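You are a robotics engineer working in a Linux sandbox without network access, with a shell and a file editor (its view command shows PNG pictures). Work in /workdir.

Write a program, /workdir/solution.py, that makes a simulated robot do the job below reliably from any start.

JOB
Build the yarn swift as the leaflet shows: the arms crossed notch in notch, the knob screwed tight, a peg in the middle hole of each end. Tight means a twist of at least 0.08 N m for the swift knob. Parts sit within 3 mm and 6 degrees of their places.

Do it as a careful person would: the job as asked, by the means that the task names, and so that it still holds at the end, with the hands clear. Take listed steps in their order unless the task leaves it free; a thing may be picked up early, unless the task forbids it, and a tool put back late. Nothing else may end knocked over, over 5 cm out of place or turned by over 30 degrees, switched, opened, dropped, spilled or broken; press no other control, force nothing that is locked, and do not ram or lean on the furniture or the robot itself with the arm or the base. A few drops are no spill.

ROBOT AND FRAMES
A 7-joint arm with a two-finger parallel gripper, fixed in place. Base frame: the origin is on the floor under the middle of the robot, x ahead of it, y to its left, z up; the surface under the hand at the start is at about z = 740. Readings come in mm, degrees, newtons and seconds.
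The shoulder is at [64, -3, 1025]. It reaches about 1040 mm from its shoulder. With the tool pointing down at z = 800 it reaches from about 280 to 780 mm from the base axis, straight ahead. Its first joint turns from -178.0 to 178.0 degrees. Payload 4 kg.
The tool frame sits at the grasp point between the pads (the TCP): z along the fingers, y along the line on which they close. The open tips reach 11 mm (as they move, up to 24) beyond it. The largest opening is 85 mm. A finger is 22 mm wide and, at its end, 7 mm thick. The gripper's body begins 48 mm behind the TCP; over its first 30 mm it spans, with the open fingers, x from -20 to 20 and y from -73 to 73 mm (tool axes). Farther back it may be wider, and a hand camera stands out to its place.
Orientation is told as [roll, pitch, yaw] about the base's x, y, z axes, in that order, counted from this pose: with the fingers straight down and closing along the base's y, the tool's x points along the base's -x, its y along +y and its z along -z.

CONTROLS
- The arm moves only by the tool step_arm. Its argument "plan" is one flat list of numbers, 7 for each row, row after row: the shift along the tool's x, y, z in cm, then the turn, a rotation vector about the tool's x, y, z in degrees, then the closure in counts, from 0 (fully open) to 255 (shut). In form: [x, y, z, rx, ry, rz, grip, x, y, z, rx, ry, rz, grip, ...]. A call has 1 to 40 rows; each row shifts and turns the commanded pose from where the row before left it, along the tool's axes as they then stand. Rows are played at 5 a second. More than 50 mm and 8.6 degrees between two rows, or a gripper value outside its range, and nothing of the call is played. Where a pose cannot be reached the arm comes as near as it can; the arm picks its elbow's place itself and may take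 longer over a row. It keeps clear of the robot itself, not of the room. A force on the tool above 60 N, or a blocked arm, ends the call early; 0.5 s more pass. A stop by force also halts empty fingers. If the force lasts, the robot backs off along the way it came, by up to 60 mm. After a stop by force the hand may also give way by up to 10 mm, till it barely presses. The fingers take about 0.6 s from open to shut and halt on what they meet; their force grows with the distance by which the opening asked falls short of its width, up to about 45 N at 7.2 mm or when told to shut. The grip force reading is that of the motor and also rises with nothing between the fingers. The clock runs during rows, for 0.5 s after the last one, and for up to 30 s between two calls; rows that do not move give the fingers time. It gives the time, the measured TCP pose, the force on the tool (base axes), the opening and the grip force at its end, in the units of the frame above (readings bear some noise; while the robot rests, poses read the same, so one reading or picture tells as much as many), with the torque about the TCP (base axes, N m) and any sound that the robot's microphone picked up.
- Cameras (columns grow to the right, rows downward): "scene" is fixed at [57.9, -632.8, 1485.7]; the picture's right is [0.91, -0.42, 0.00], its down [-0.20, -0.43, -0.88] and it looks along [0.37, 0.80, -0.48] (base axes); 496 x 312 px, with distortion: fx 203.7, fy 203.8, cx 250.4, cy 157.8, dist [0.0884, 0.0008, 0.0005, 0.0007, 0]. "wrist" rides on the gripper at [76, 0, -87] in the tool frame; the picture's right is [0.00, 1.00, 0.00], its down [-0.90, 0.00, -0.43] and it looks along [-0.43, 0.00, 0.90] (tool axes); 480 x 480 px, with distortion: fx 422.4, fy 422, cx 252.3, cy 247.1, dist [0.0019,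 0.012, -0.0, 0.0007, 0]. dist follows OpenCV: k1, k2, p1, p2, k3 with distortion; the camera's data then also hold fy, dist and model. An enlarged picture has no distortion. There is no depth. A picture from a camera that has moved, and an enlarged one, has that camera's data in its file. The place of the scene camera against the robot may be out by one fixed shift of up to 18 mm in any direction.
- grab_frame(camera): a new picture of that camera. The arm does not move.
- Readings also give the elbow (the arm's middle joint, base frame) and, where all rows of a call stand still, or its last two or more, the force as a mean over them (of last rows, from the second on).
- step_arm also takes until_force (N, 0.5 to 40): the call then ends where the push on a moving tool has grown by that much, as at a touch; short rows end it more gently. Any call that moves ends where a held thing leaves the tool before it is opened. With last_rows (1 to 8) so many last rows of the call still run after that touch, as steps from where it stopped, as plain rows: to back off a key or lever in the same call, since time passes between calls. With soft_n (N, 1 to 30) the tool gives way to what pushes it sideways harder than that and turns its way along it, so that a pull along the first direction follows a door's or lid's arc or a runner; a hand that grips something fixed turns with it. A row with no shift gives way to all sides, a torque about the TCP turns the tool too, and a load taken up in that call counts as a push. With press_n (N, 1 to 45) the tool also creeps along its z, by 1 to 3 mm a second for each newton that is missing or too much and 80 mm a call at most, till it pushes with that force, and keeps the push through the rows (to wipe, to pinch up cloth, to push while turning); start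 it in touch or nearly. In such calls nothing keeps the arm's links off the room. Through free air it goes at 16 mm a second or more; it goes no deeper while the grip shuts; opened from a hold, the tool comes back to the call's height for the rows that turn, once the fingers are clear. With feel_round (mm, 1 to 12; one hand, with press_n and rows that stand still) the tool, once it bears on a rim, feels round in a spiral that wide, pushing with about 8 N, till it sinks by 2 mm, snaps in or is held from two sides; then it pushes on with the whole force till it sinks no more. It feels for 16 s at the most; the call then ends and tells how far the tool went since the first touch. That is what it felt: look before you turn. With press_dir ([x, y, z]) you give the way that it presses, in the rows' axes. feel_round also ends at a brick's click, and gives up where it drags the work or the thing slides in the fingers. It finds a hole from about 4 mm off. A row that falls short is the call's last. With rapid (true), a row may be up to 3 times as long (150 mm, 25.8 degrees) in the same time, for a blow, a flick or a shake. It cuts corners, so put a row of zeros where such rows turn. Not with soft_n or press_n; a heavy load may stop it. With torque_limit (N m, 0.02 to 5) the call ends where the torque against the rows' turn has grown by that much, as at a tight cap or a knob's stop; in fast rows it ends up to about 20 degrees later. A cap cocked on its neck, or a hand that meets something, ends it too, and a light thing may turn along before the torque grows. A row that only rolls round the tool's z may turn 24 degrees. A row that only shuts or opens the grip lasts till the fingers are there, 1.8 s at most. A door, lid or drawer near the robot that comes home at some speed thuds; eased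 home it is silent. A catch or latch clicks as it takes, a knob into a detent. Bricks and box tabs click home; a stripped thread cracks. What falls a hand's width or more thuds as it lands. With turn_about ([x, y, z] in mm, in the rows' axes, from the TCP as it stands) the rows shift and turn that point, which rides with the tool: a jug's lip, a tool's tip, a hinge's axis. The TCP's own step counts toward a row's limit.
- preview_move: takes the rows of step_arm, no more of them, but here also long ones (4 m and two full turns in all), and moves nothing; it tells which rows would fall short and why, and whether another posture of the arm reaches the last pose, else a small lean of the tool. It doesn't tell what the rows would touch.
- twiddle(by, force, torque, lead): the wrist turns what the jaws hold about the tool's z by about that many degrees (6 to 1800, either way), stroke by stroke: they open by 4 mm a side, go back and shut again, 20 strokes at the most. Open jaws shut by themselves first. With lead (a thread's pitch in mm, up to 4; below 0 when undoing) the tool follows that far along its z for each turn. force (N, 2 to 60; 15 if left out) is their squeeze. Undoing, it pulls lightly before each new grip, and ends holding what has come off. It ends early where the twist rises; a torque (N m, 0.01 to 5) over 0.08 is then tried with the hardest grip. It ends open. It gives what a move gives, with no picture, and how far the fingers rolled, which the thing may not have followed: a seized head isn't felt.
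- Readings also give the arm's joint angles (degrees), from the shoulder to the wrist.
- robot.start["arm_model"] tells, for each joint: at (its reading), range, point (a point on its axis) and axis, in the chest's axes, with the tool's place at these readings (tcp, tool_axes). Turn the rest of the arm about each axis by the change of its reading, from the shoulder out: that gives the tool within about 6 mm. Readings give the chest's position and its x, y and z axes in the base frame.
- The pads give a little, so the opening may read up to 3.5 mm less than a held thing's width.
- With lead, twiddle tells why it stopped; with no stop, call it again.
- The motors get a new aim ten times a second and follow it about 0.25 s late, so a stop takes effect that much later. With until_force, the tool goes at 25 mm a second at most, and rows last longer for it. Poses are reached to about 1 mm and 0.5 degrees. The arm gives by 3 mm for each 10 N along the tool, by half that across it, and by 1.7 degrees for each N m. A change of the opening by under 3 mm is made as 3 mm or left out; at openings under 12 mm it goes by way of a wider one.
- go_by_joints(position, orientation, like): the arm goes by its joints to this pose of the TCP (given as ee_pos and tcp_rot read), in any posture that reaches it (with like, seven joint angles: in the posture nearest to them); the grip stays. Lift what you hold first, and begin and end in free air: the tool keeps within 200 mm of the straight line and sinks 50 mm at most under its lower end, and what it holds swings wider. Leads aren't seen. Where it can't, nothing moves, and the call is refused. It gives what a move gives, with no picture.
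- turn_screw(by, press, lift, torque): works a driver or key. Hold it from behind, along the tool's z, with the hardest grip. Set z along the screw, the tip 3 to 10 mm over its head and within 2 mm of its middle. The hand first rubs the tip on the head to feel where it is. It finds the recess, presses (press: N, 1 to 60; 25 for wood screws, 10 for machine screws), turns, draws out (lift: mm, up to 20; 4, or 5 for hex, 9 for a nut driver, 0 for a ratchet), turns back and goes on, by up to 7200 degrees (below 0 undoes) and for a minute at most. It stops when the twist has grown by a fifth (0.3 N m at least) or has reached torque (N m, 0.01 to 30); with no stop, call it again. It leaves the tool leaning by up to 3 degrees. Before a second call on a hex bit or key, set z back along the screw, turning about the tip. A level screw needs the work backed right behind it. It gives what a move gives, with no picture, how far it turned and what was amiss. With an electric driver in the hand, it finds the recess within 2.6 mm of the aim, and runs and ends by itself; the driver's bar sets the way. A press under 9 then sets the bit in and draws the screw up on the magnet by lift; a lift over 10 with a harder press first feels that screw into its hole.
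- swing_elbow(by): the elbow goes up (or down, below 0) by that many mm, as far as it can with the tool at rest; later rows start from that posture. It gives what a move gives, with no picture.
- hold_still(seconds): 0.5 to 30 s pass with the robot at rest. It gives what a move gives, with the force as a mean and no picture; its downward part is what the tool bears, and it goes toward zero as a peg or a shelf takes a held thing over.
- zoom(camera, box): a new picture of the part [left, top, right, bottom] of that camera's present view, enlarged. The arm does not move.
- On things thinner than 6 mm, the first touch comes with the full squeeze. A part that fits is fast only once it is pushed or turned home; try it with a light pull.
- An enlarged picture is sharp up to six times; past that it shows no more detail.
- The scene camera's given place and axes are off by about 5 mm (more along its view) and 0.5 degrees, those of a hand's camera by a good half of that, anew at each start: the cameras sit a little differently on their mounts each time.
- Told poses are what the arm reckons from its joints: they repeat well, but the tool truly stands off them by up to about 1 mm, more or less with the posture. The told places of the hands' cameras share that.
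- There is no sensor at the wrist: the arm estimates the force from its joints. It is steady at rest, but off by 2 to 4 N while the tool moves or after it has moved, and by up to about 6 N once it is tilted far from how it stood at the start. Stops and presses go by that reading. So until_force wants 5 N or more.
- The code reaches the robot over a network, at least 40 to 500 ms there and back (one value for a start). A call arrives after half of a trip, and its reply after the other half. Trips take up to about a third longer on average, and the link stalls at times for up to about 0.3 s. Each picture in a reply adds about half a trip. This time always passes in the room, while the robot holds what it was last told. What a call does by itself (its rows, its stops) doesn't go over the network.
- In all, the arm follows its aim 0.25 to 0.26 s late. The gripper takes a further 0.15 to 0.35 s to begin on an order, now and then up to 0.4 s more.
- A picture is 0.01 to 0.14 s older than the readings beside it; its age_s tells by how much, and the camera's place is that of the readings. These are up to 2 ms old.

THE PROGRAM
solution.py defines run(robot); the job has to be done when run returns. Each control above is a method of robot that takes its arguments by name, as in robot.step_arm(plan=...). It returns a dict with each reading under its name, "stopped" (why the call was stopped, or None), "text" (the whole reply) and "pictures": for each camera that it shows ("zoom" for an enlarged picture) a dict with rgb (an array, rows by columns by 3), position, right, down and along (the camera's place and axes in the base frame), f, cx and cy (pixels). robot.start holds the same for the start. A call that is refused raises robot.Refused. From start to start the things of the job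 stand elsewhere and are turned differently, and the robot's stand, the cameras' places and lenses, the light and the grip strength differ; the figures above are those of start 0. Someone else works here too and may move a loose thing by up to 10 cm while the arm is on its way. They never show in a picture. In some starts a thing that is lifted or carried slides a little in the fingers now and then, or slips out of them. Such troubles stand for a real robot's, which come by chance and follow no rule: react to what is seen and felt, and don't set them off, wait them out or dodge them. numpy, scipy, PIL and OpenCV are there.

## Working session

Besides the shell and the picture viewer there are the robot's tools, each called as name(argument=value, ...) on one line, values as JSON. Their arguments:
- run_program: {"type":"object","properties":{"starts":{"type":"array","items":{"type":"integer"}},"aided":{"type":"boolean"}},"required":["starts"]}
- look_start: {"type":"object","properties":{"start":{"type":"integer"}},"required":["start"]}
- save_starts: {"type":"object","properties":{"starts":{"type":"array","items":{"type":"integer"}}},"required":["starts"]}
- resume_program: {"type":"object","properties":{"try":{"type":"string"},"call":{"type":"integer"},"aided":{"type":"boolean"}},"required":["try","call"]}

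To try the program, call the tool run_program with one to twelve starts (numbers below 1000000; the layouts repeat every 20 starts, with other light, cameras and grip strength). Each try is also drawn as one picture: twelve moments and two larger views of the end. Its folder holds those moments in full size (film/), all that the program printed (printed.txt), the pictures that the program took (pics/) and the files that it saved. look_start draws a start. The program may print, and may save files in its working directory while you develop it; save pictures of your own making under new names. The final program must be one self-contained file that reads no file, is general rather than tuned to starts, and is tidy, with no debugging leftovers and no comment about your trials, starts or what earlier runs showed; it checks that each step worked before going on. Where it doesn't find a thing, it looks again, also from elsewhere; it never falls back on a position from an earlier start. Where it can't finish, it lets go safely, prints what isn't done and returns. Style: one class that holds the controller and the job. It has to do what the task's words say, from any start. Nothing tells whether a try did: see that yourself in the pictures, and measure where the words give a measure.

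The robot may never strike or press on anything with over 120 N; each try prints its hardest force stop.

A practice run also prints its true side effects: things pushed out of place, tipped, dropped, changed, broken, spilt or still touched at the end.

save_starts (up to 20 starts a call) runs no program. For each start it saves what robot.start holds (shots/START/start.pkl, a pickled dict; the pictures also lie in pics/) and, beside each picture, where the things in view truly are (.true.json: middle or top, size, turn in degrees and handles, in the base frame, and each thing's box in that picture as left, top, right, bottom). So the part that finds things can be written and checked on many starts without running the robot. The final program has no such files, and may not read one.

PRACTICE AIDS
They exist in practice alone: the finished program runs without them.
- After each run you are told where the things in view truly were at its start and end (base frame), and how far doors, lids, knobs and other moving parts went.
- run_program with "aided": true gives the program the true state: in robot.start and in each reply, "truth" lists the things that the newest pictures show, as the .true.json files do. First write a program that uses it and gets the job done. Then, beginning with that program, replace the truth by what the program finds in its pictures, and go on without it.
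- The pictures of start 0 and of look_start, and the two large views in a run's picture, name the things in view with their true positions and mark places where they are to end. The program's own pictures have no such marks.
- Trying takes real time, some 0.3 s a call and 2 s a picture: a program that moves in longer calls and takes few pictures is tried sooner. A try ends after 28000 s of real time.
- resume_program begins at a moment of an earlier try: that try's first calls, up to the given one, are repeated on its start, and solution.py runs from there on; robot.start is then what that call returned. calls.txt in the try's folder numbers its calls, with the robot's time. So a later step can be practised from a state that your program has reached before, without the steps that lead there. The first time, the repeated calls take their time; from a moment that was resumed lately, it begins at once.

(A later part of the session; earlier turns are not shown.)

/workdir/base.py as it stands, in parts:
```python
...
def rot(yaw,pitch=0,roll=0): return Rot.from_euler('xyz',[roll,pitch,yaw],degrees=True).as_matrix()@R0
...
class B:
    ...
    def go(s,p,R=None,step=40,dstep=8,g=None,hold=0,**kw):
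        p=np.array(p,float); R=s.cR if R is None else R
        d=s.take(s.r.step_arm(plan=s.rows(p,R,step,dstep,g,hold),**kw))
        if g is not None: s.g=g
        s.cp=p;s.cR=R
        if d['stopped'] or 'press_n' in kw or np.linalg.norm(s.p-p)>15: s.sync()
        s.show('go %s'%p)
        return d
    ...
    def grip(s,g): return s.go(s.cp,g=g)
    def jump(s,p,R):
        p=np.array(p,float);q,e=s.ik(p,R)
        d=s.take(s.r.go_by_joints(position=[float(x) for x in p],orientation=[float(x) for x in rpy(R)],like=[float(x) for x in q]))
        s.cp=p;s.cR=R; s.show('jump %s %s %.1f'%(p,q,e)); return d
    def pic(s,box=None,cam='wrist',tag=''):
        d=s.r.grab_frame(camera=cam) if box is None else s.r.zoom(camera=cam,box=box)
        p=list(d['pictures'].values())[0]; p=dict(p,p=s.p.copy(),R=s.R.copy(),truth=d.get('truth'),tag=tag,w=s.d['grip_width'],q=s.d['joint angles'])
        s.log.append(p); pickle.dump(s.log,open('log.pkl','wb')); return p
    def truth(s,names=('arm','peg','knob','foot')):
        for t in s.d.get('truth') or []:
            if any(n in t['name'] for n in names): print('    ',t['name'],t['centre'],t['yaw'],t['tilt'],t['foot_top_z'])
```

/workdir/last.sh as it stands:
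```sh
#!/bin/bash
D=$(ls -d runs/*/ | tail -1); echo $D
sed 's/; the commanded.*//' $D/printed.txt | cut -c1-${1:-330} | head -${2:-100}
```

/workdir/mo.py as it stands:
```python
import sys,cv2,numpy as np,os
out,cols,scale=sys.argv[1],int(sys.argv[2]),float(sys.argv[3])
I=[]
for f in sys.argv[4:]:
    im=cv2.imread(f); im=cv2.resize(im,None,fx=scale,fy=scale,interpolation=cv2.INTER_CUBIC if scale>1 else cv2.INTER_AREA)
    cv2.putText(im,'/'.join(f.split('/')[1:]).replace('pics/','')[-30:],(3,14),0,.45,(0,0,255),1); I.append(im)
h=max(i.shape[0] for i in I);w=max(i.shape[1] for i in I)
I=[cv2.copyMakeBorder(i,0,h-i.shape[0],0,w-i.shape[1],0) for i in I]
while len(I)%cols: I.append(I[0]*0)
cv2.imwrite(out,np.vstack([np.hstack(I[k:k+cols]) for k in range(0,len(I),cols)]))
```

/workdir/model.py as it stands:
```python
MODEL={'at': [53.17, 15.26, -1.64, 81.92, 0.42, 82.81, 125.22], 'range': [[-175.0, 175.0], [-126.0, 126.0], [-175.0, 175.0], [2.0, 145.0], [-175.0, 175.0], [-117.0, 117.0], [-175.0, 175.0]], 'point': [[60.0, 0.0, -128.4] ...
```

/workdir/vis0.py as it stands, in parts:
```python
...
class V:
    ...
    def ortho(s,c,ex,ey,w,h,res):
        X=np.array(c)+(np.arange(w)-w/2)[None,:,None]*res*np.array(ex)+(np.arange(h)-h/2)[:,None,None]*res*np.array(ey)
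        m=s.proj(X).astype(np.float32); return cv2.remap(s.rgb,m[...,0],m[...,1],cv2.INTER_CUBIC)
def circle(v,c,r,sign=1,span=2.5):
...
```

```bash
cd /workdir; cat base.py model.py vis0.py > solution.py; cat >> solution.py <<'E'
def G(w): return int(round(255*(1-w/85.)))
X=np.array([1.84,-0.1,-2.19,-0.41,0.06,0.27])
def cal(p):
    v=V(p); R=p['R']; v.o=v.o+R@X[:3]; v.A=R@Rot.from_rotvec(np.radians(X[3:6])).as_matrix()@R.T@v.A; return v
def run(robot):
    b=B(robot,MODEL); b.g=G(43)
    u=np.array([1,-1,0])/2**.5; v=np.array([1,1,0])/2**.5; Z=np.array([0,0,1.]); o=np.array([596.6,259.1,0]); ft=np.array([621.5,283.8,0])
    b.go(b.cp+Z*90,g=G(36))
    for (a,c),dr in (((-245,-30),v),((-305,-30),u)):
        pg=o+a*u+c*v; R=rot(-135,25)
        b.jump(pg+Z*900,R); b.pic(tag='peg'); b.pic([130,170,370,410])
        b.go(pg+Z*826,step=12,hold=2); b.pic([130,220,370,460]); b.grip(255); b.pic([130,220,370,460]); b.truth(['peg'])
        b.go(pg+Z*850,step=5,hold=2); b.go(pg+Z*945); b.pic([130,220,370,460]); b.truth(['peg'])
        h=ft+150*dr; R=rot(np.degrees(np.arctan2(h[1],h[0]-60))-180,25)
        b.jump(h+Z*945,R); b.go(h+Z*900-25*R[:,1],hold=2); p=b.pic(tag='holes'); b.pic([130,220,370,460])
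        w=cal(p); H=[circle(w,ft+k*dr+Z*807,5.4,1,3) for k in (115,185)]; print(H); h=(H[0][0]+H[1][0])/2; h[2]=0
        b.go(h+Z*888,step=10,hold=2);b.pic([130,220,370,460]); b.truth(['peg'])
        b.go(h+Z*866,step=2,until_force=5); b.go(b.cp,hold=3); b.pic([130,220,370,460]); b.truth()
        b.go(b.cp,hold=6,press_n=3); b.pic([130,220,370,460]); b.truth()
        b.grip(G(36)); b.go(b.cp+Z*70,hold=2); b.pic(); b.truth()
E
```

```text
(no output)
```

resume_program(try="runs/009_start0", call=96, aided=true)

```text
start 0: the program ran to its end; ended at 339 s after 49 calls; force stops 0; side effects: none; picture: runs/011_start0/film.png
truly, at the start (base frame, mm): swift arm middle [501.0, 162.0, 758.0], turned -45.0 degrees; swift arm middle [542.0, 202.0, 758.0], turned -45.0 degrees; swift peg middle [402.0, 410.0, 802.0], turned -45.0 degrees; swift peg middle [360.0, 452.0, 802.0], turned -45.0 degrees; swift peg middle [452.0, 459.0, 802.0], turned -45.0 degrees; swift peg middle [409.0, 502.0, 802.0], turned -45.0 degrees; swift knob middle [800.0, 159.0, 762.0], turned -144.0 degrees; yarn swift project board middle [597.0, 258.0, 752.0], turned -45.0 degrees
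truly, at the end (base frame, mm): swift arm middle [621.0, 283.0, 798.0], turned -40.0 degrees; swift arm middle [621.0, 283.0, 798.0], turned -130.0 degrees; swift peg middle [777.0, 334.0, 748.0], turned -133.0 degrees; swift peg middle [668.0, 142.0, 757.0], turned -61.0 degrees; swift peg middle [452.0, 459.0, 802.0], turned -45.0 degrees; swift peg middle [409.0, 502.0, 802.0], turned -45.0 degrees; swift knob middle [622.0, 283.0, 822.0], turned -40.0 degrees; swift foot middle [622.0, 283.0, 785.0], turned -45.0 degrees; yarn swift project board middle [597.0, 258.0, 752.0], turned -45.0 degrees; yarn swift leaflet middle [907.0, 441.0, 873.0], turned -46.0 degrees; yellow rainbow t-shirt middle [1091.0, 32.0, 773.0], its own corners (two of the hem, then the upper outer ends) [[1047.0, -16.0, 741.0], [1088.0, 22.0, 741.0], [1180.0, -17.0, 741.0], [995.0, 47.0, 746.0]], the middle of its top edge [1154.0, 87.0, 742.0], 20% lying open
along as the tool got {'stopped in row 11': "the force on the tool changed by as much as was asked; the commanded pose now lies on the row's line, as far along as the tool got"}
go [728.5 179.6 875.3] -> [728.0, 178.5, 875.2] [-0.3, 25.0, -165.2] F [-0.1, -2.2, 3.2] T [0.21, -0.11, 0.42] w 16.3 44.5 t 334.2 q [13.8, 44.7, -1.6, 77.8, 1.6, 32.5, -1.0] None {'mean force': [0.23, -2.21, 3.14]}
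     swift arm [622.0, 282.0, 799.0] -40.0 3 [778.0, 820.0]
     swift arm [621.0, 283.0, 799.0] -130.0 177 [787.0, 811.0]
     swift peg [777.0, 334.0, 748.0] -133.0 90 [736.0, 760.0]
     swift peg [728.0, 178.0, 851.0] -75.0 0 [799.0, 903.0]
     swift peg [452.0, 459.0, 802.0] -45.0 0 [750.0, 854.0]
     swift peg [409.0, 502.0, 802.0] -45.0 0 [750.0, 854.0]
     swift knob [622.0, 283.0, 822.0] -40.0 0 [809.0, 835.0]
     swift foot [622.0, 283.0, 785.0] -45.0 0 [749.0, 821.0]
go [728.5 179.6 875.3] -> [727.9, 178.5, 875.2] [-0.2, 25.0, -165.2] F [0.5, -1.9, 3.2] T [0.15, -0.12, 0.29] w 16.3 44.4 t 336.4 q [13.9, 44.6, -1.6, 77.9, 1.6, 32.5, -1.0] None {'mean force': [0.26, -2.2, 2.87]}
     swift arm [622.0, 282.0, 799.0] -40.0 3 [778.0, 820.0]
     swift arm [621.0, 283.0, 799.0] -130.0 177 [788.0, 810.0]
     swift peg [777.0, 334.0, 748.0] -133.0 90 [736.0, 760.0]
     swift peg [727.0, 178.0, 851.0] -75.0 0 [799.0, 903.0]
     swift peg [452.0, 459.0, 802.0] -45.0 0 [750.0, 854.0]
     swift peg [409.0, 502.0, 802.0] -45.0 0 [750.0, 854.0]
     swift knob [622.0, 283.0, 822.0] -40.0 0 [809.0, 835.0]
     swift foot [622.0, 283.0, 785.0] -45.0 0 [749.0, 821.0]
go [727.9 178.5 875.2] -> [727.7, 178.6, 873.7] [-0.2, 25.0, -165.2] F [0.0, -1.2, 0.8] T [-0.1, -0.11, 0.27] w 36.0 0.1 t 337.6 q [13.9, 44.7, -1.5, 78.0, 1.6, 32.3, -1.0] None {'mean force': [0.29, -1.69, 1.67]}
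go [727.9 178.5 945.2] -> [727.5, 178.9, 944.6] [-0.2, 25.0, -165.2] F [-0.1, -1.2, 0.6] T [0.04, -0.13, 0.06] w 36.0 0.0 t 339.0 q [13.9, 40.1, -1.8, 72.8, 1.4, 42.1, -0.9] None {'mean force': [-0.38, -1.59, 0.91]}
     swift arm [621.0, 283.0, 798.0] -40.0 0 [789.0, 807.0]
     swift arm [621.0, 283.0, 798.0] -130.0 180 [789.0, 807.0]
     swift peg [777.0, 334.0, 748.0] -133.0 90 [736.0, 760.0]
     swift peg [668.0, 142.0, 757.0] -61.0 90 [745.0, 769.0]
     swift peg [452.0, 459.0, 802.0] -45.0 0 [750.0, 854.0]
     swift peg [409.0, 502.0, 802.0] -45.0 0 [750.0, 854.0]
     swift knob [622.0, 283.0, 822.0] -40.0 0 [809.0, 835.0]
     swift foot [622.0, 283.0, 785.0] -45.0 0 [749.0, 821.0]
```

```bash
cd /workdir; ./last.sh 400 200 | sed 's/ q \[[^]]*\]//' | cut -c1-190 | grep -v -E "peg \[(452|409)|knob" | head -48;  P=$(ls -d runs/*/ | tail -1)pics; python3 mo.py v/a.png 5 0.8 $(ls $P/*.png )
```

```text
runs/011_start0/
go [621.  282.6 929.8] -> [620.8, 282.5, 930.1] [-0.4, 0.8, -150.3] F [0.4, 0.0, 1.1] T [-0.05, -0.19, 0.03] w 36.4 0.0 t 284.4 None {}
jump [402.15 411.13 900.  ] [ 51.71  25.82  -0.   109.38   8.23  20.13 -13.82] 0.0 -> [402.0, 411.1, 900.0] [0.1, 25.0, -134.9] F [1.4, -2.2, -0.2] T [0.14, 0.04, 0.3] w 36.4 0.1 t 288.1 Non
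go [402.15 411.13 826.  ] -> [401.7, 411.0, 826.1] [0.1, 25.0, -135.0] F [-0.3, -1.5, -0.2] T [0.07, -0.06, 0.05] w 36.4 0.1 t 290.9 None {'mean force': [-0.36, -1.41, -0.37]}
go [402.15 411.13 826.  ] -> [401.8, 411.0, 826.4] [0.1, 25.0, -135.0] F [-0.3, -1.5, 0.0] T [0.06, -0.1, 0.03] w 16.3 45.4 t 292.5 None {'mean force': [-0.31, -1.51, -0.16]}
     swift peg [402.0, 410.0, 802.0] -45.0 1 [750.0, 854.0]
     swift peg [360.0, 452.0, 802.0] -45.0 0 [750.0, 854.0]
go [402.15 411.13 850.  ] -> [401.4, 410.9, 850.0] [0.1, 25.0, -135.0] F [-0.5, -0.8, -1.4] T [-0.11, -0.14, -0.02] w 16.3 44.6 t 294.7 None {'mean force': [-0.23, -0.79, -1.15]}
go [402.15 411.13 945.  ] -> [401.6, 411.2, 945.5] [0.1, 24.9, -135.0] F [-0.4, -0.5, 0.6] T [-0.04, -0.12, 0.29] w 16.3 44.8 t 295.9 None {}
     swift peg [401.0, 411.0, 921.0] -45.0 1 [869.0, 973.0]
     swift peg [360.0, 452.0, 802.0] -45.0 0 [750.0, 854.0]
jump [727.57 389.87 945.  ] [30.15 52.33  0.   48.02 -0.07 54.65  0.16] 0.0 -> [727.7, 389.2, 944.6] [0.0, 24.9, -149.8] F [-0.1, -1.0, 1.4] T [0.05, 0.06, 0.04] w 16.3 45.1 t 299.4 None {}
go [714.96 411.45 900.  ] -> [715.1, 411.0, 900.3] [0.0, 24.9, -149.8] F [-0.1, -2.2, 0.3] T [0.27, -0.2, 0.28] w 16.3 44.4 t 300.8 None {'mean force': [-0.21, -1.82, 0.03]}
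[(array([701.18, 363.3 , 807.  ]), np.float64(6.25886489048417), np.float64(0.19294785722883478)), (array([752.22, 414.92, 807.  ]), np.float64(5.313916774065775), np.float64(0.0703833027255
go [726.7  389.11 888.  ] -> [726.7, 389.5, 887.7] [0.0, 24.9, -149.9] F [0.4, -1.5, 0.0] T [0.29, -0.05, 0.2] w 16.3 44.6 t 302.9 None {'mean force': [0.17, -1.4, 0.16]}
     swift peg [726.0, 389.0, 864.0] -60.0 0 [812.0, 916.0]
     swift peg [360.0, 452.0, 802.0] -45.0 0 [750.0, 854.0]
go [726.7  389.11 866.  ] -> [727.2, 389.5, 866.5] [0.0, 24.9, -149.9] F [1.2, -1.9, 0.9] T [0.16, -0.04, 0.38] w 16.3 44.7 t 305.8 None {}
go [726.7  389.11 866.  ] -> [727.1, 389.5, 866.5] [0.0, 24.9, -149.9] F [0.8, -2.0, 1.1] T [0.15, 0.01, 0.34] w 16.3 44.9 t 307.3 None {'mean force': [1.1, -1.84, 1.18]}
     swift arm [621.0, 282.0, 798.0] -45.0 0 [789.0, 807.0]
     swift arm [621.0, 282.0, 798.0] -135.0 179 [785.0, 812.0]
     swift peg [727.0, 389.0, 842.0] -60.0 0 [790.0, 894.0]
     swift peg [360.0, 452.0, 802.0] -45.0 0 [750.0, 854.0]
     swift foot [622.0, 283.0, 785.0] -45.0 0 [749.0, 821.0]
go [726.7  389.11 866.  ] -> [728.2, 390.0, 862.8] [0.1, 24.6, -149.8] F [-0.4, -2.8, 1.6] T [-0.16, 0.19, 0.17] w 16.3 44.6 t 309.4 None {'mean force': [0.57, -2.15, 1.25]}
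     swift arm [621.0, 283.0, 798.0] -45.0 0 [789.0, 807.0]
     swift arm [622.0, 283.0, 799.0] -135.0 177 [780.0, 818.0]
     swift peg [728.0, 390.0, 839.0] -60.0 1 [787.0, 891.0]
     swift peg [360.0, 452.0, 802.0] -45.0 0 [750.0, 854.0]
     swift foot [622.0, 283.0, 785.0] -45.0 0 [749.0, 821.0]
go [728.2 390.  862.8] -> [728.6, 390.0, 862.5] [-0.2, 24.9, -149.9] F [1.1, -0.2, 0.7] T [-0.1, 0.04, 0.22] w 36.0 0.1 t 310.8 None {'mean force': [1.06, -1.0, 0.77]}
go [728.2 390.  932.8] -> [728.4, 390.0, 932.4] [-0.2, 25.0, -149.9] F [-1.7, -1.5, -0.6] T [0.04, -0.37, 0.31] w 36.0 0.0 t 312.2 None {'mean force': [-1.83, -1.57, -0.08], 'heard': 'thud'}
     swift arm [622.0, 283.0, 798.0] -40.0 0 [789.0, 807.0]
     swift arm [622.0, 283.0, 798.0] -128.0 180 [789.0, 807.0]
     swift peg [777.0, 334.0, 748.0] -133.0 90 [736.0, 760.0]
     swift peg [360.0, 452.0, 802.0] -45.0 0 [750.0, 854.0]
     swift foot [622.0, 283.0, 785.0] -45.0 0 [749.0, 821.0]
jump [359.72 453.55 900.  ] [ 59.94  26.99   0.   107.22  16.62  22.38 -29.02] 0.0 -> [359.7, 453.2, 900.3] [0.3, 25.0, -135.0] F [-0.3, -0.3, -0.3] T [-0.05, -0.16, -0.08] w 36.0 0.1 t 315.
go [359.72 453.55 826.  ] -> [359.3, 453.1, 825.5] [0.3, 24.9, -135.0] F [-0.6, -0.5, -0.1] T [0.02, -0.12, 0.12] w 36.0 0.1 t 318.6 None {'mean force': [-0.69, -0.44, -0.3]}
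go [359.72 453.55 826.  ] -> [359.4, 453.2, 825.7] [0.3, 24.9, -135.0] F [-0.6, -0.4, -0.2] T [0.01, -0.15, 0.11] w 16.3 44.9 t 320.0 None {'mean force': [-0.66, -0.37, -0.13]}
     swift peg [777.0, 334.0, 748.0] -133.0 90 [736.0, 760.0]
     swift peg [359.0, 453.0, 802.0] -45.0 1 [750.0, 854.0]
go [359.72 453.55 850.  ] -> [359.4, 453.3, 849.8] [0.3, 24.9, -135.0] F [-0.9, -1.1, -0.8] T [0.19, -0.22, -0.04] w 16.3 44.9 t 322.2 None {'mean force': [-0.91, -1.19, -0.88]}
go [359.72 453.55 945.  ] -> [359.7, 453.4, 945.7] [0.3, 24.8, -135.1] F [-0.8, -1.4, -0.8] T [0.11, -0.33, 0.09] w 16.3 45.2 t 323.4 None {}
     swift peg [777.0, 334.0, 748.0] -133.0 90 [736.0, 760.0]
     swift peg [360.0, 453.0, 922.0] -45.0 1 [870.0, 974.0]
jump [727.57 177.73 945.  ] [14.76 39.97 -0.   72.84 -0.1  42.2   0.21] 0.0 -> [727.3, 176.7, 944.6] [-0.2, 25.0, -165.2] F [-1.5, 0.2, 0.1] T [-0.17, -0.26, 0.03] w 16.3 45.1 t 326.4 None {
go [721.13 201.89 900.  ] -> [721.1, 202.1, 900.5] [-0.2, 25.0, -165.1] F [-0.7, -2.5, -0.1] T [0.08, -0.49, 0.39] w 16.3 44.7 t 327.8 None {'mean force': [-0.88, -2.06, -0.13]}
```

View /workdir/v/a.png

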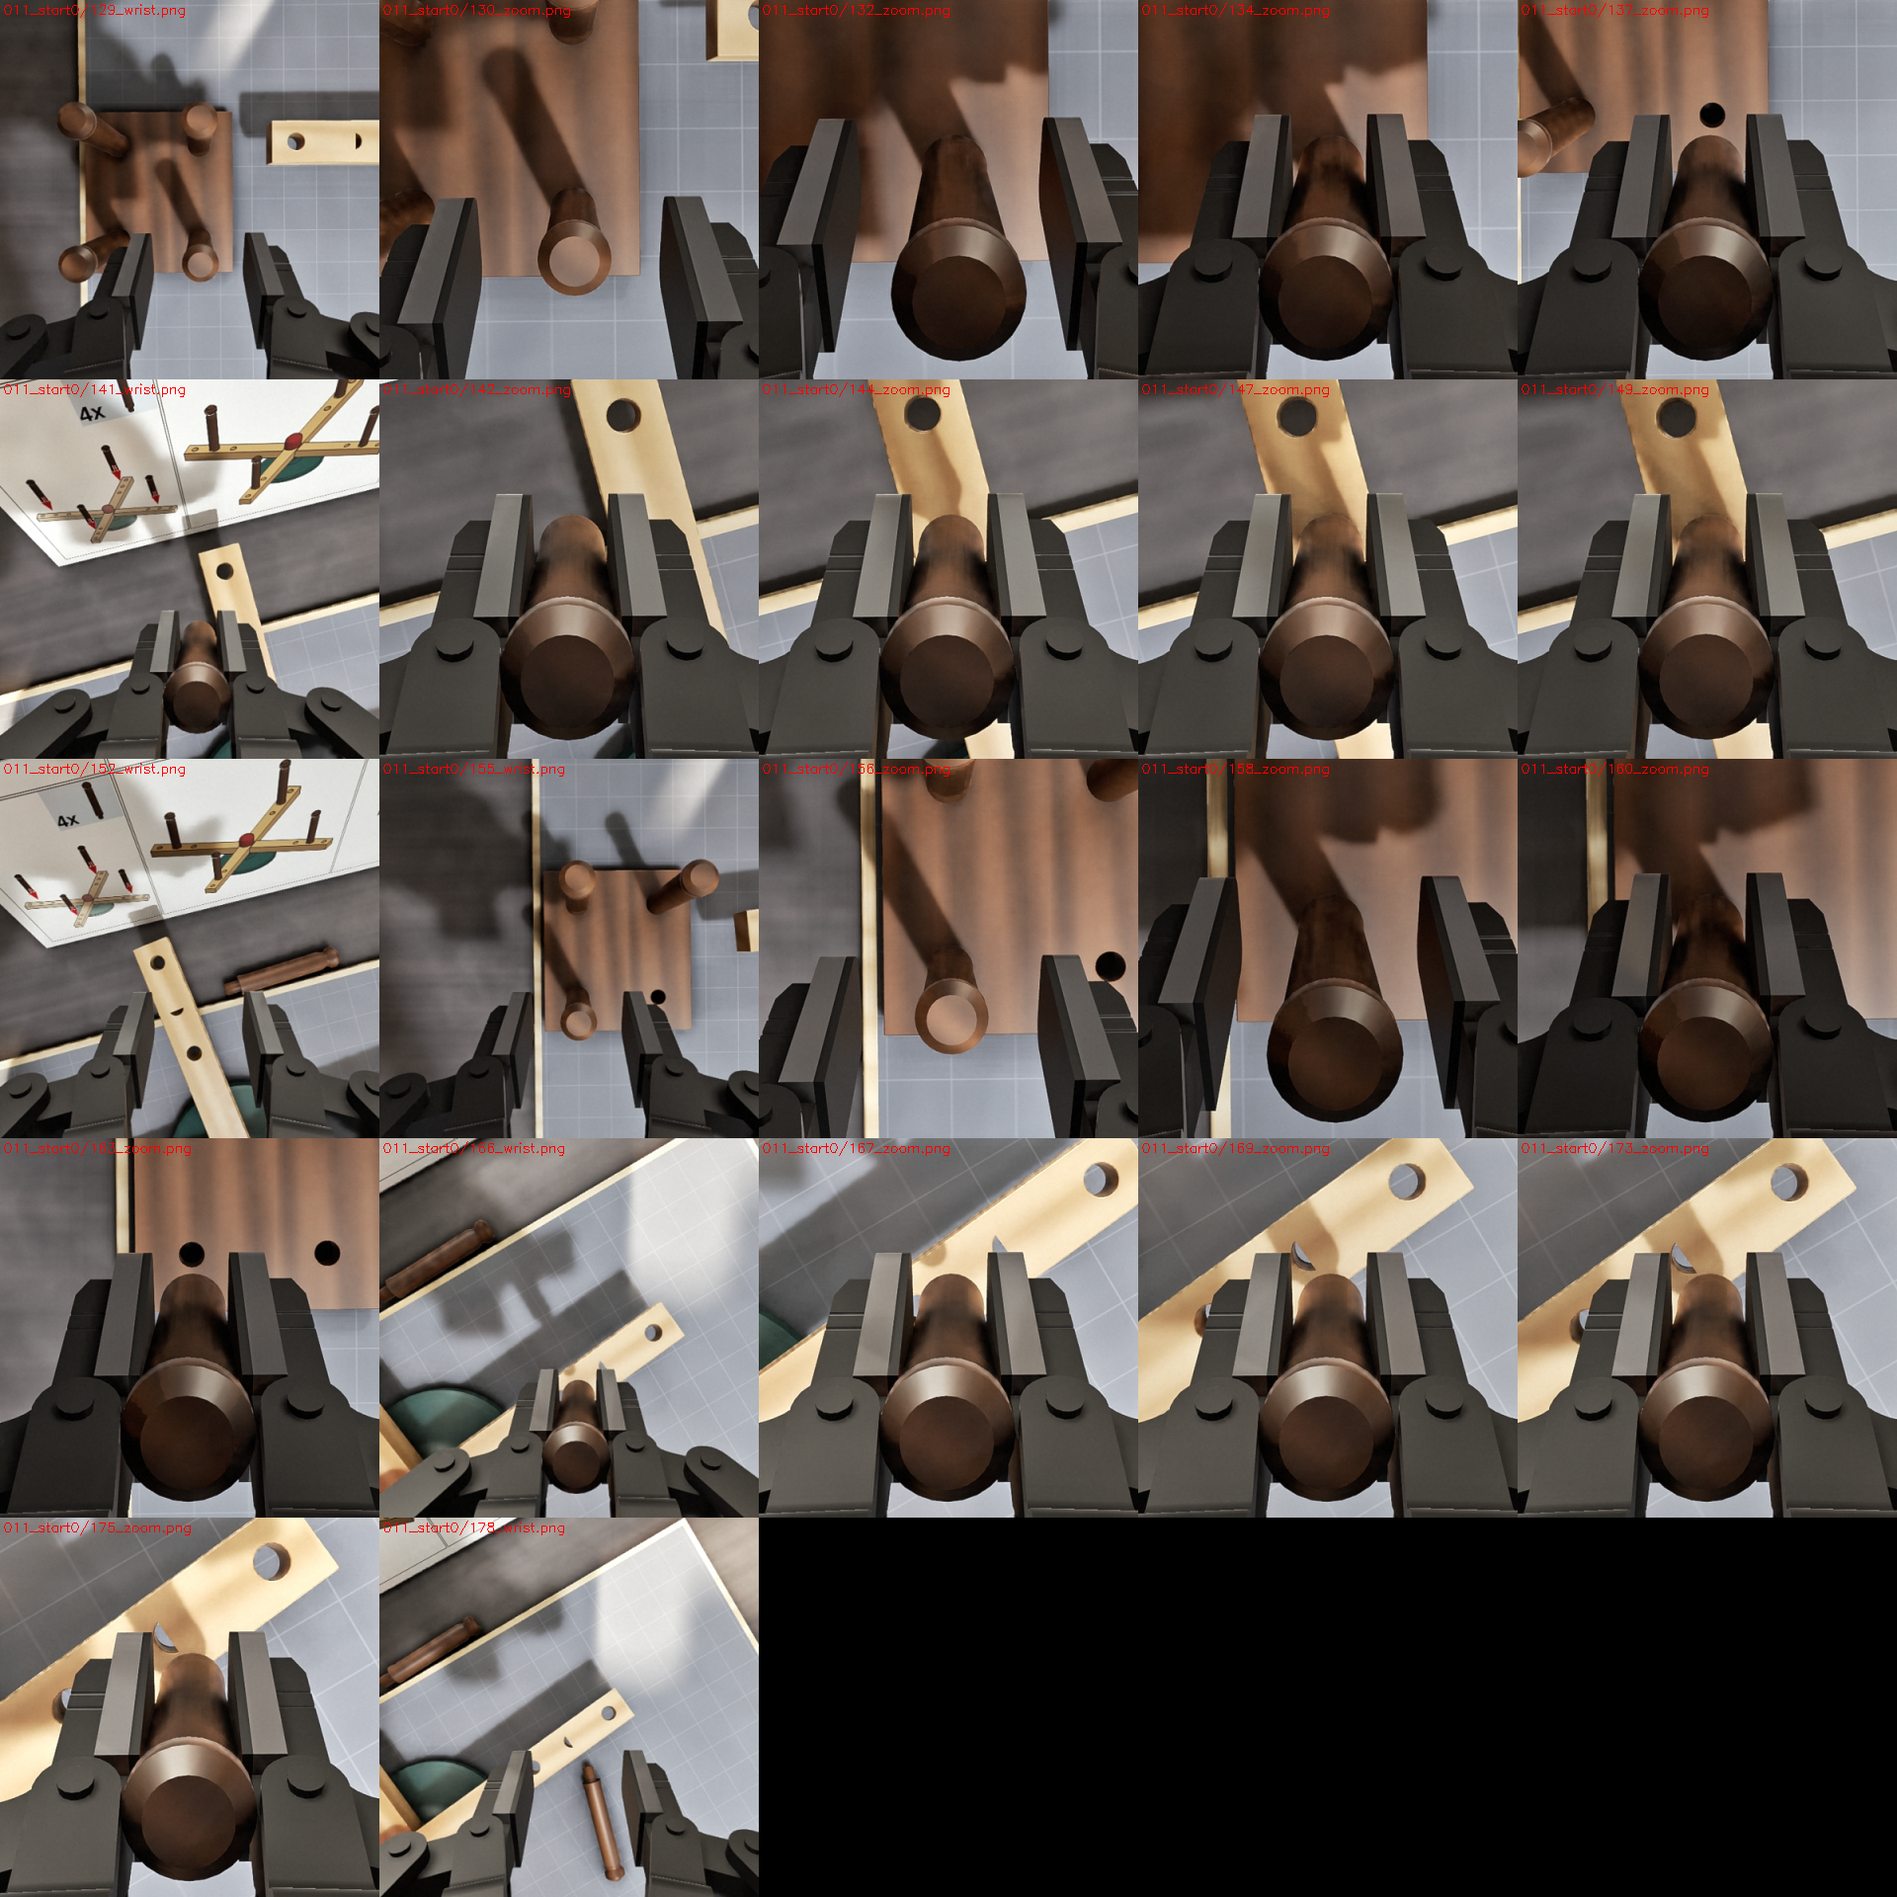

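```bash
cd /workdir; tail -2 runs/011_start0/calls.txt; cat base.py model.py vis0.py > solution.py; cat >> solution.py <<'E'
def G(w): return int(round(255*(1-w/85.)))
def run(robot):
    b=B(robot,MODEL); b.g=G(36); Z=np.array([0,0,1.])
    pg=np.array([668,143,757.])
    b.go(b.cp,g=0)
    R=rot(-165,25); b.jump(pg+Z*60-R[:,0]*35,R); b.pic(); b.pic([90,90,390,390])
    R=rot(-75,0); b.jump(pg+Z*100,R); b.go(pg+Z*70-R[:,0]*40,R); b.pic(); b.pic([90,90,390,390])
    b.go(b.cp+Z*100)
    R=rot(-100,-55); k=np.array([621.5,283.8,822]); b.jump(k-R[:,2]*60+Z*50,R);  b.pic(); b.pic([160,60,340,240])
E
```

```text
144 339.0 s step_arm
145 339.1 s grab_frame
```

resume_program(try="runs/011_start0", call=144, aided=true)

```text
start 0: the program crashed; ended at 352 s after 10 calls; force stops 0; side effects: none; picture: runs/012_start0/film.png
truly, at the start (base frame, mm): swift arm middle [501.0, 162.0, 758.0], turned -45.0 degrees; swift arm middle [542.0, 202.0, 758.0], turned -45.0 degrees; swift peg middle [402.0, 410.0, 802.0], turned -45.0 degrees; swift peg middle [360.0, 452.0, 802.0], turned -45.0 degrees; swift peg middle [452.0, 459.0, 802.0], turned -45.0 degrees; swift peg middle [409.0, 502.0, 802.0], turned -45.0 degrees; swift knob middle [800.0, 159.0, 762.0], turned -144.0 degrees; yarn swift project board middle [597.0, 258.0, 752.0], turned -45.0 degrees
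truly, at the end (base frame, mm): swift arm middle [621.0, 283.0, 798.0], turned -40.0 degrees; swift arm middle [621.0, 283.0, 798.0], turned -130.0 degrees; swift peg middle [777.0, 334.0, 748.0], turned -133.0 degrees; swift peg middle [668.0, 142.0, 757.0], turned -61.0 degrees; swift peg middle [452.0, 459.0, 802.0], turned -45.0 degrees; swift peg middle [409.0, 502.0, 802.0], turned -45.0 degrees; swift knob middle [622.0, 283.0, 822.0], turned -40.0 degrees; swift foot middle [622.0, 283.0, 785.0], turned -45.0 degrees; yarn swift project board middle [597.0, 258.0, 752.0], turned -45.0 degrees; yarn swift leaflet middle [907.0, 441.0, 873.0], turned -46.0 degrees; yellow rainbow t-shirt middle [1091.0, 32.0, 773.0], its own corners (two of the hem, then the upper outer ends) [[1047.0, -16.0, 741.0], [1088.0, 22.0, 741.0], [1180.0, -17.0, 741.0], [995.0, 47.0, 746.0]], the middle of its top edge [1154.0, 87.0, 742.0], 20% lying open
go [727.5 179.1 944.7] -> [727.4, 179.0, 944.4] [-0.2, 25.0, -165.2] F [-0.1, -1.1, 0.5] T [0.03, -0.14, 0.05] w 85.2 0.1 t 340.8 q [13.9, 40.1, -1.8, 72.8, 1.4, 42.1, -0.9] None {'mean force': [-0.14, -1.18, 0.6]}
jump [637.36 134.79 802.21] [ 12.44  41.73  -0.   102.87  -6.    10.48   8.23] 0.0 -> [637.9, 134.7, 801.9] [-0.3, 25.0, -165.2] F [0.0, -1.6, 0.6] T [-0.05, 0.12, 0.3] w 85.2 0.0 t 343.2 q [11.1, 41.8, -1.7, 102.7, -1.6, 10.6, 4.2] None {}
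jump [668. 143. 857.] [13.11 52.22 -0.   59.46  0.   68.32 91.89] 0.0 -> [668.0, 143.3, 856.7] [0.0, 0.0, -75.3] F [-0.3, -0.6, 0.4] T [0.02, 0.01, -0.02] w 85.2 0.0 t 348.6 q [13.1, 52.3, 0.0, 59.4, 0.0, 68.4, 91.6] None {}
go [678.35 104.36 827.  ] -> [678.4, 104.7, 827.2] [-0.1, 0.1, -75.3] F [-0.3, 0.4, 0.9] T [-0.25, -0.12, -0.09] w 85.2 0.0 t 349.7 q [9.2, 54.5, -0.4, 60.4, 0.2, 65.1, 95.2] None {}
go [678.35 104.36 927.  ] -> [678.0, 104.5, 927.3] [0.0, 0.1, -75.3] F [-0.8, 0.4, 1.3] T [-0.26, -0.09, 0.13] w 85.2 0.0 t 351.3 q [9.7, 49.2, 0.6, 52.4, -0.5, 78.4, 95.6] None {}
Traceback (most recent call last):
  File "solution.py", line 111, in run
    R=rot(-100,-55); k=np.array([621.5,283.8,822]); b.jump(k-R[:,2]*60+Z*50,R);  b.pic(); b.pic([160,60,340,240])
                                                    ~~~~~~^^^^^^^^^^^^^^^^^^^^
  File "solution.py", line 62, in jump
    d=s.take(s.r.go_by_joints(position=[float(x) for x in p],orientation=[float(x) for x in rpy(R)],like=[float(x) for x in q]))
             ~~~~~~~~~~~~~~~~^^^^^^^^^^^^^^^^^^^^^^^^^^^^^^^^^^^^^^^^^^^^^^^^^^^^^^^^^^^^^^^^^^^^^^^^^^^^^^^^^^^^^^^^^^^^^^^^^^
Refused: it found no way there; nothing moved
```

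```bash
cd /workdir;  P=$(ls -d runs/*/ | tail -1)pics; python3 mo.py v/a.png 3 1.3 $(ls $P/*.png )
```

```text
(no output)
```

View /workdir/v/a.png

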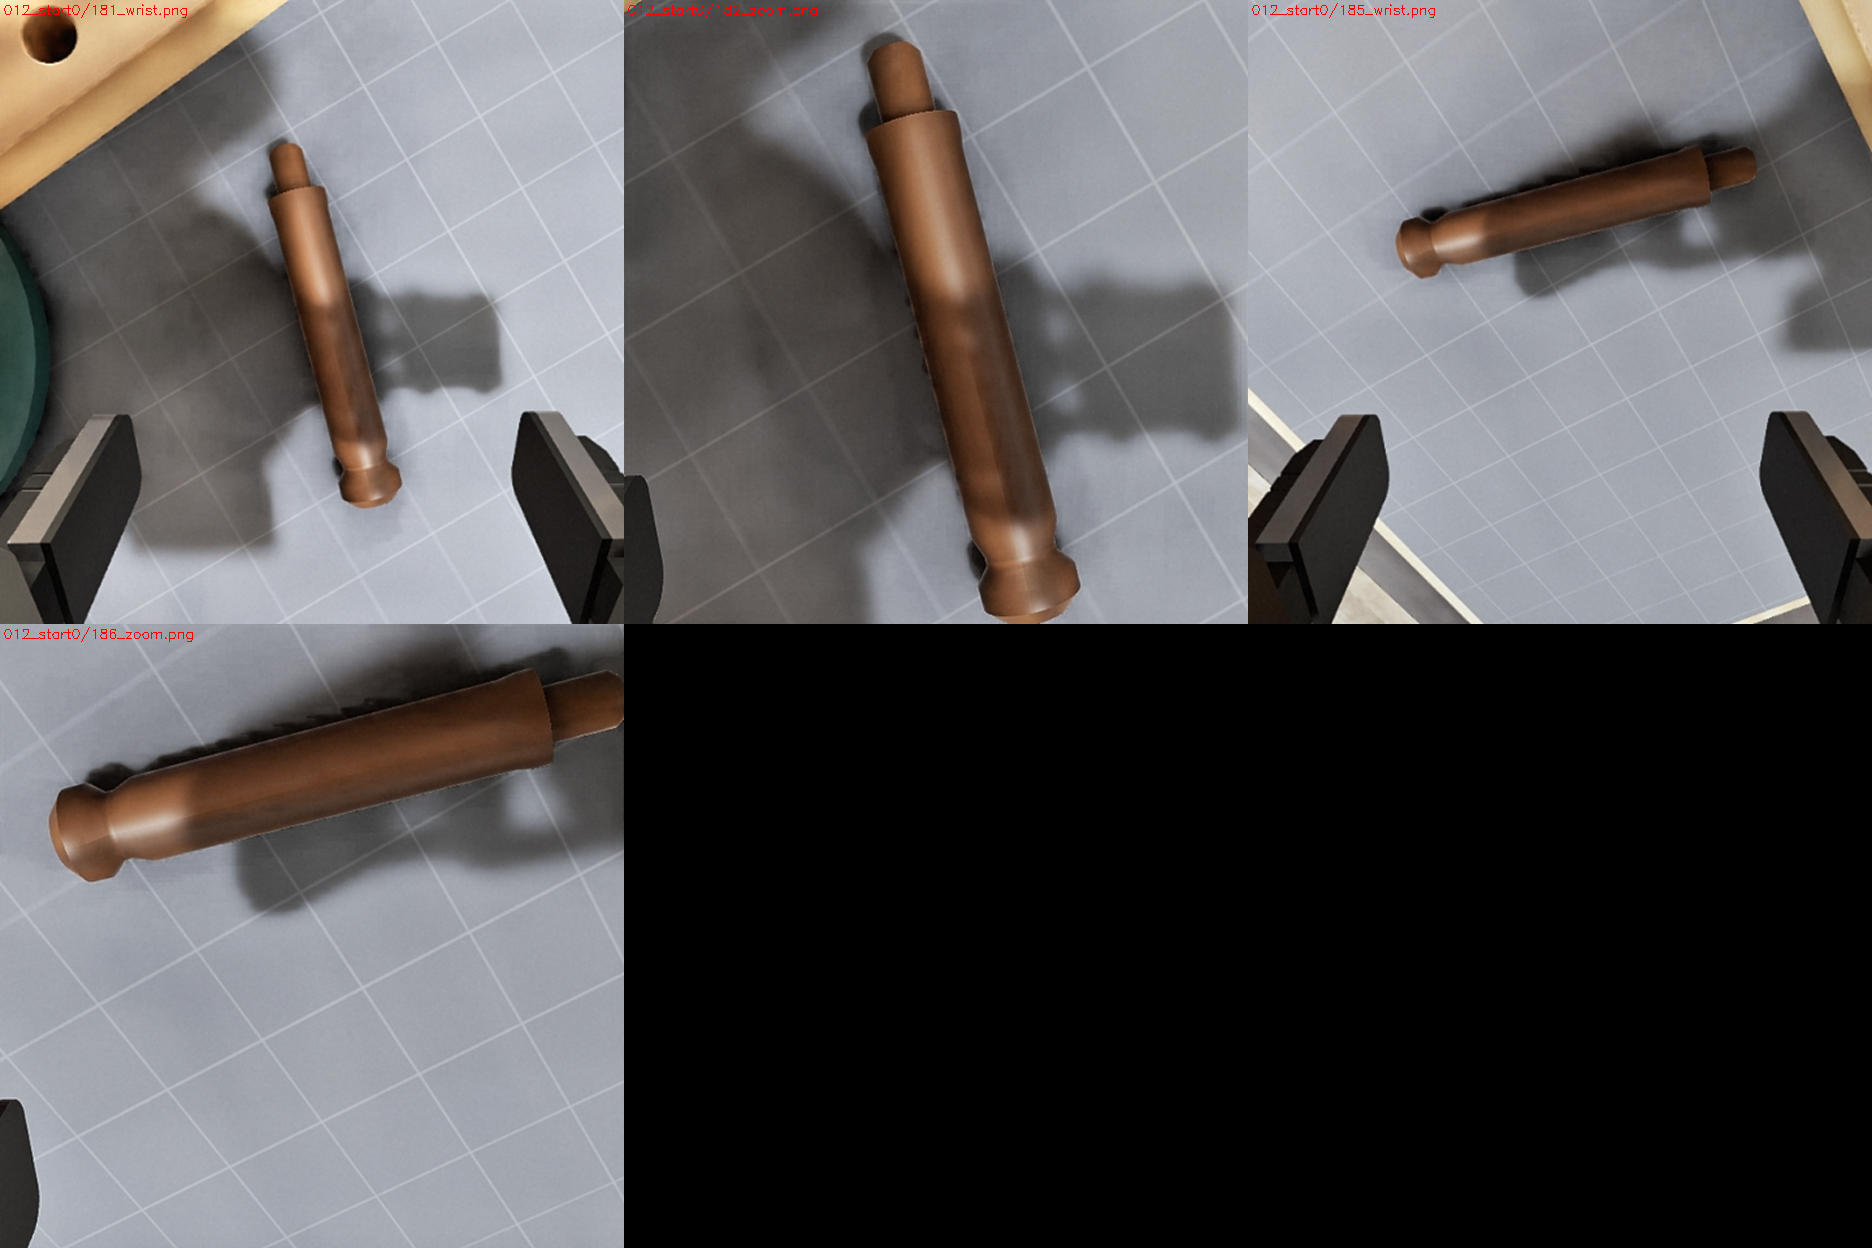

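```bash
cd /workdir; cat >> vis0.py <<'E'
X0=np.array([1.84,-0.1,-2.19,-0.41,0.06,0.27])
def cal(p,X=X0):
    v=V(p); R=p['R']; v.o=v.o+R@X[:3]; v.A=R@Rot.from_rotvec(np.radians(X[3:6])).as_matrix()@R.T@v.A; return v
def grid(im,res,x0,y0,step=5):
    im=im[:,:,::-1].copy()
    for k in range(-200,200,step):
        x=int(round((k-x0)/res)); y=int(round((k-y0)/res))
        if 0<=x<im.shape[1]: cv2.line(im,(x,0),(x,im.shape[0]),(0,255,0) if k%10==0 else (0,140,0),1); cv2.putText(im,str(k),(x+2,12),0,.4,(0,255,255))
        if 0<=y<im.shape[0]: cv2.line(im,(0,y),(im.shape[1],y),(0,255,0) if k%10==0 else (0,140,0),1); cv2.putText(im,str(k),(2,y-2),0,.4,(0,255,255))
    return im
E
cat > g2.py <<'E'
from vis0 import *
L=pickle.load(open('runs/012_start0/log.pkl','rb')); out=[]
for k in (0,1,3):
    v=cal(L[k]); a=np.radians(29.3); e=np.array([np.cos(a),np.sin(a),0]); c=np.array([668,143.3,757.2])
    n=np.cross(e,c-v.o); n/=np.linalg.norm(n)
    out.append(grid(v.ortho(c,e,n,1700,360,.07),.07,-850*.07,-180*.07))
cv2.imwrite('v/a.png',np.vstack(out))
out=[]
for f,k,c in (('004',28,[799.8,160.3,749]),('006',6,[656.6,150,749]),('004',15,[621.28,283.83,789])):
    L=pickle.load(open(f'runs/{f}_start0/log.pkl','rb')); v=cal(L[k]); c=np.array(c,float); e=np.array([0,0,1.]); n=np.cross(e,c-v.o); n/=np.linalg.norm(n)
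    out.append(v.rgb[:,:,::-1])
cv2.imwrite('v/b.png',np.hstack(out))
E
python3 g2.py
```

```text
(no output)
```

View /workdir/v/a.png

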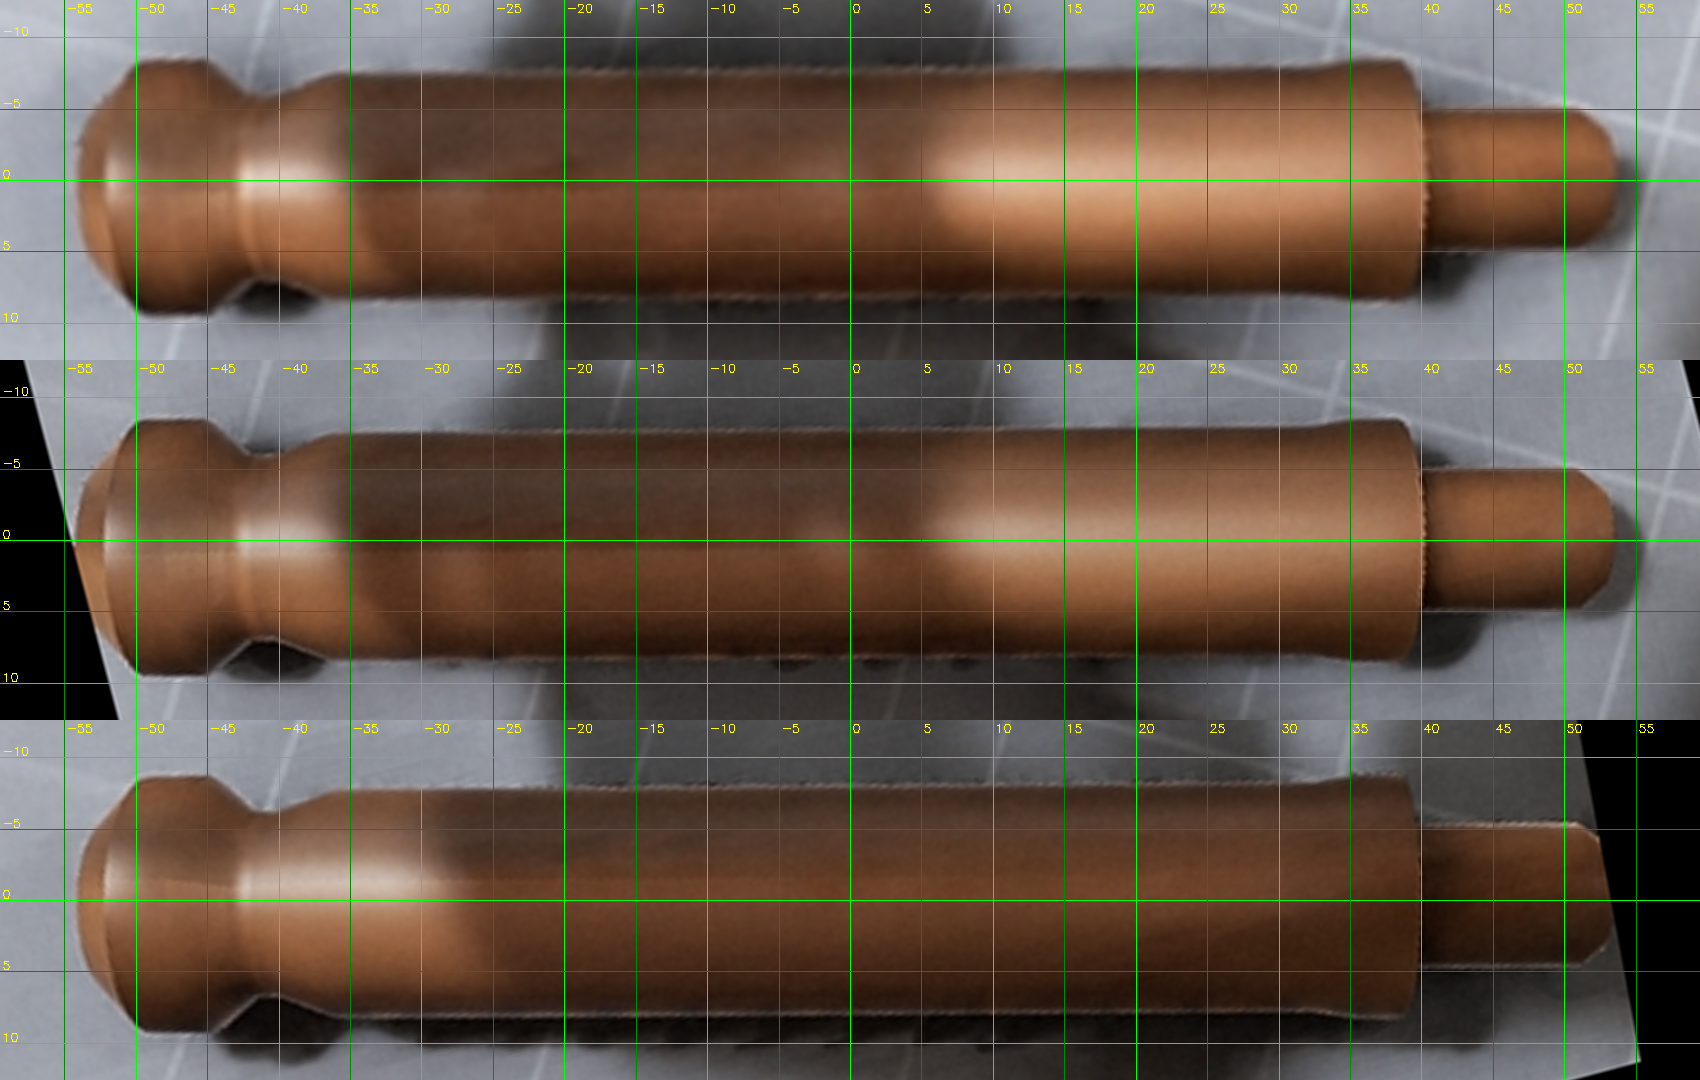

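```bash
cd /workdir; cat base.py > solution.py; cat >> solution.py <<'E'
def G(w): return int(round(255*(1-w/85.)))
def run(robot):
    b=B(robot); Z=np.array([0,0,1.]); u=np.array([1,-1,0])/2**.5; v=np.array([1,1,0])/2**.5
    def T(n): return [t for t in b.d['truth'] if n in t['name']]
    pg=np.mean([t['centre'] for t in T('peg')],0); pg[2]=0; o=pg+275*u-5*v; ft=o+35*v
    kn=np.array(T('knob')[0]['centre']); kn[2]=0
    def cam(p,R,h,box=None):
        d=R@np.array([-.43,0,.903]); c=p+Z*765-d*h/-d[2]; q=c-R@np.array([76,0,-87.])
        try: b.jump(q,R)
        except robot.Refused as e: print('refused',q); return
        b.go(b.cp,hold=1); b.pic(); b.truth()
    cam(o-20*v,rot(-135,25),480)
    cam(o-40*v,rot(-135,25),330)
    cam(o-40*v,rot(-60,0),280)
    cam(o-40*v,rot(-210,0),280)
    cam(pg,rot(-135,25),330)
    cam(pg+30*v,rot(-75,0),300)
    cam(kn,rot(-160,30),230)
    cam(kn,rot(-90,0)@np.eye(3) if np.hypot(kn[0]-60,kn[1])<690 else rot(-170,55),200)
E
```

```text
(no output)
```

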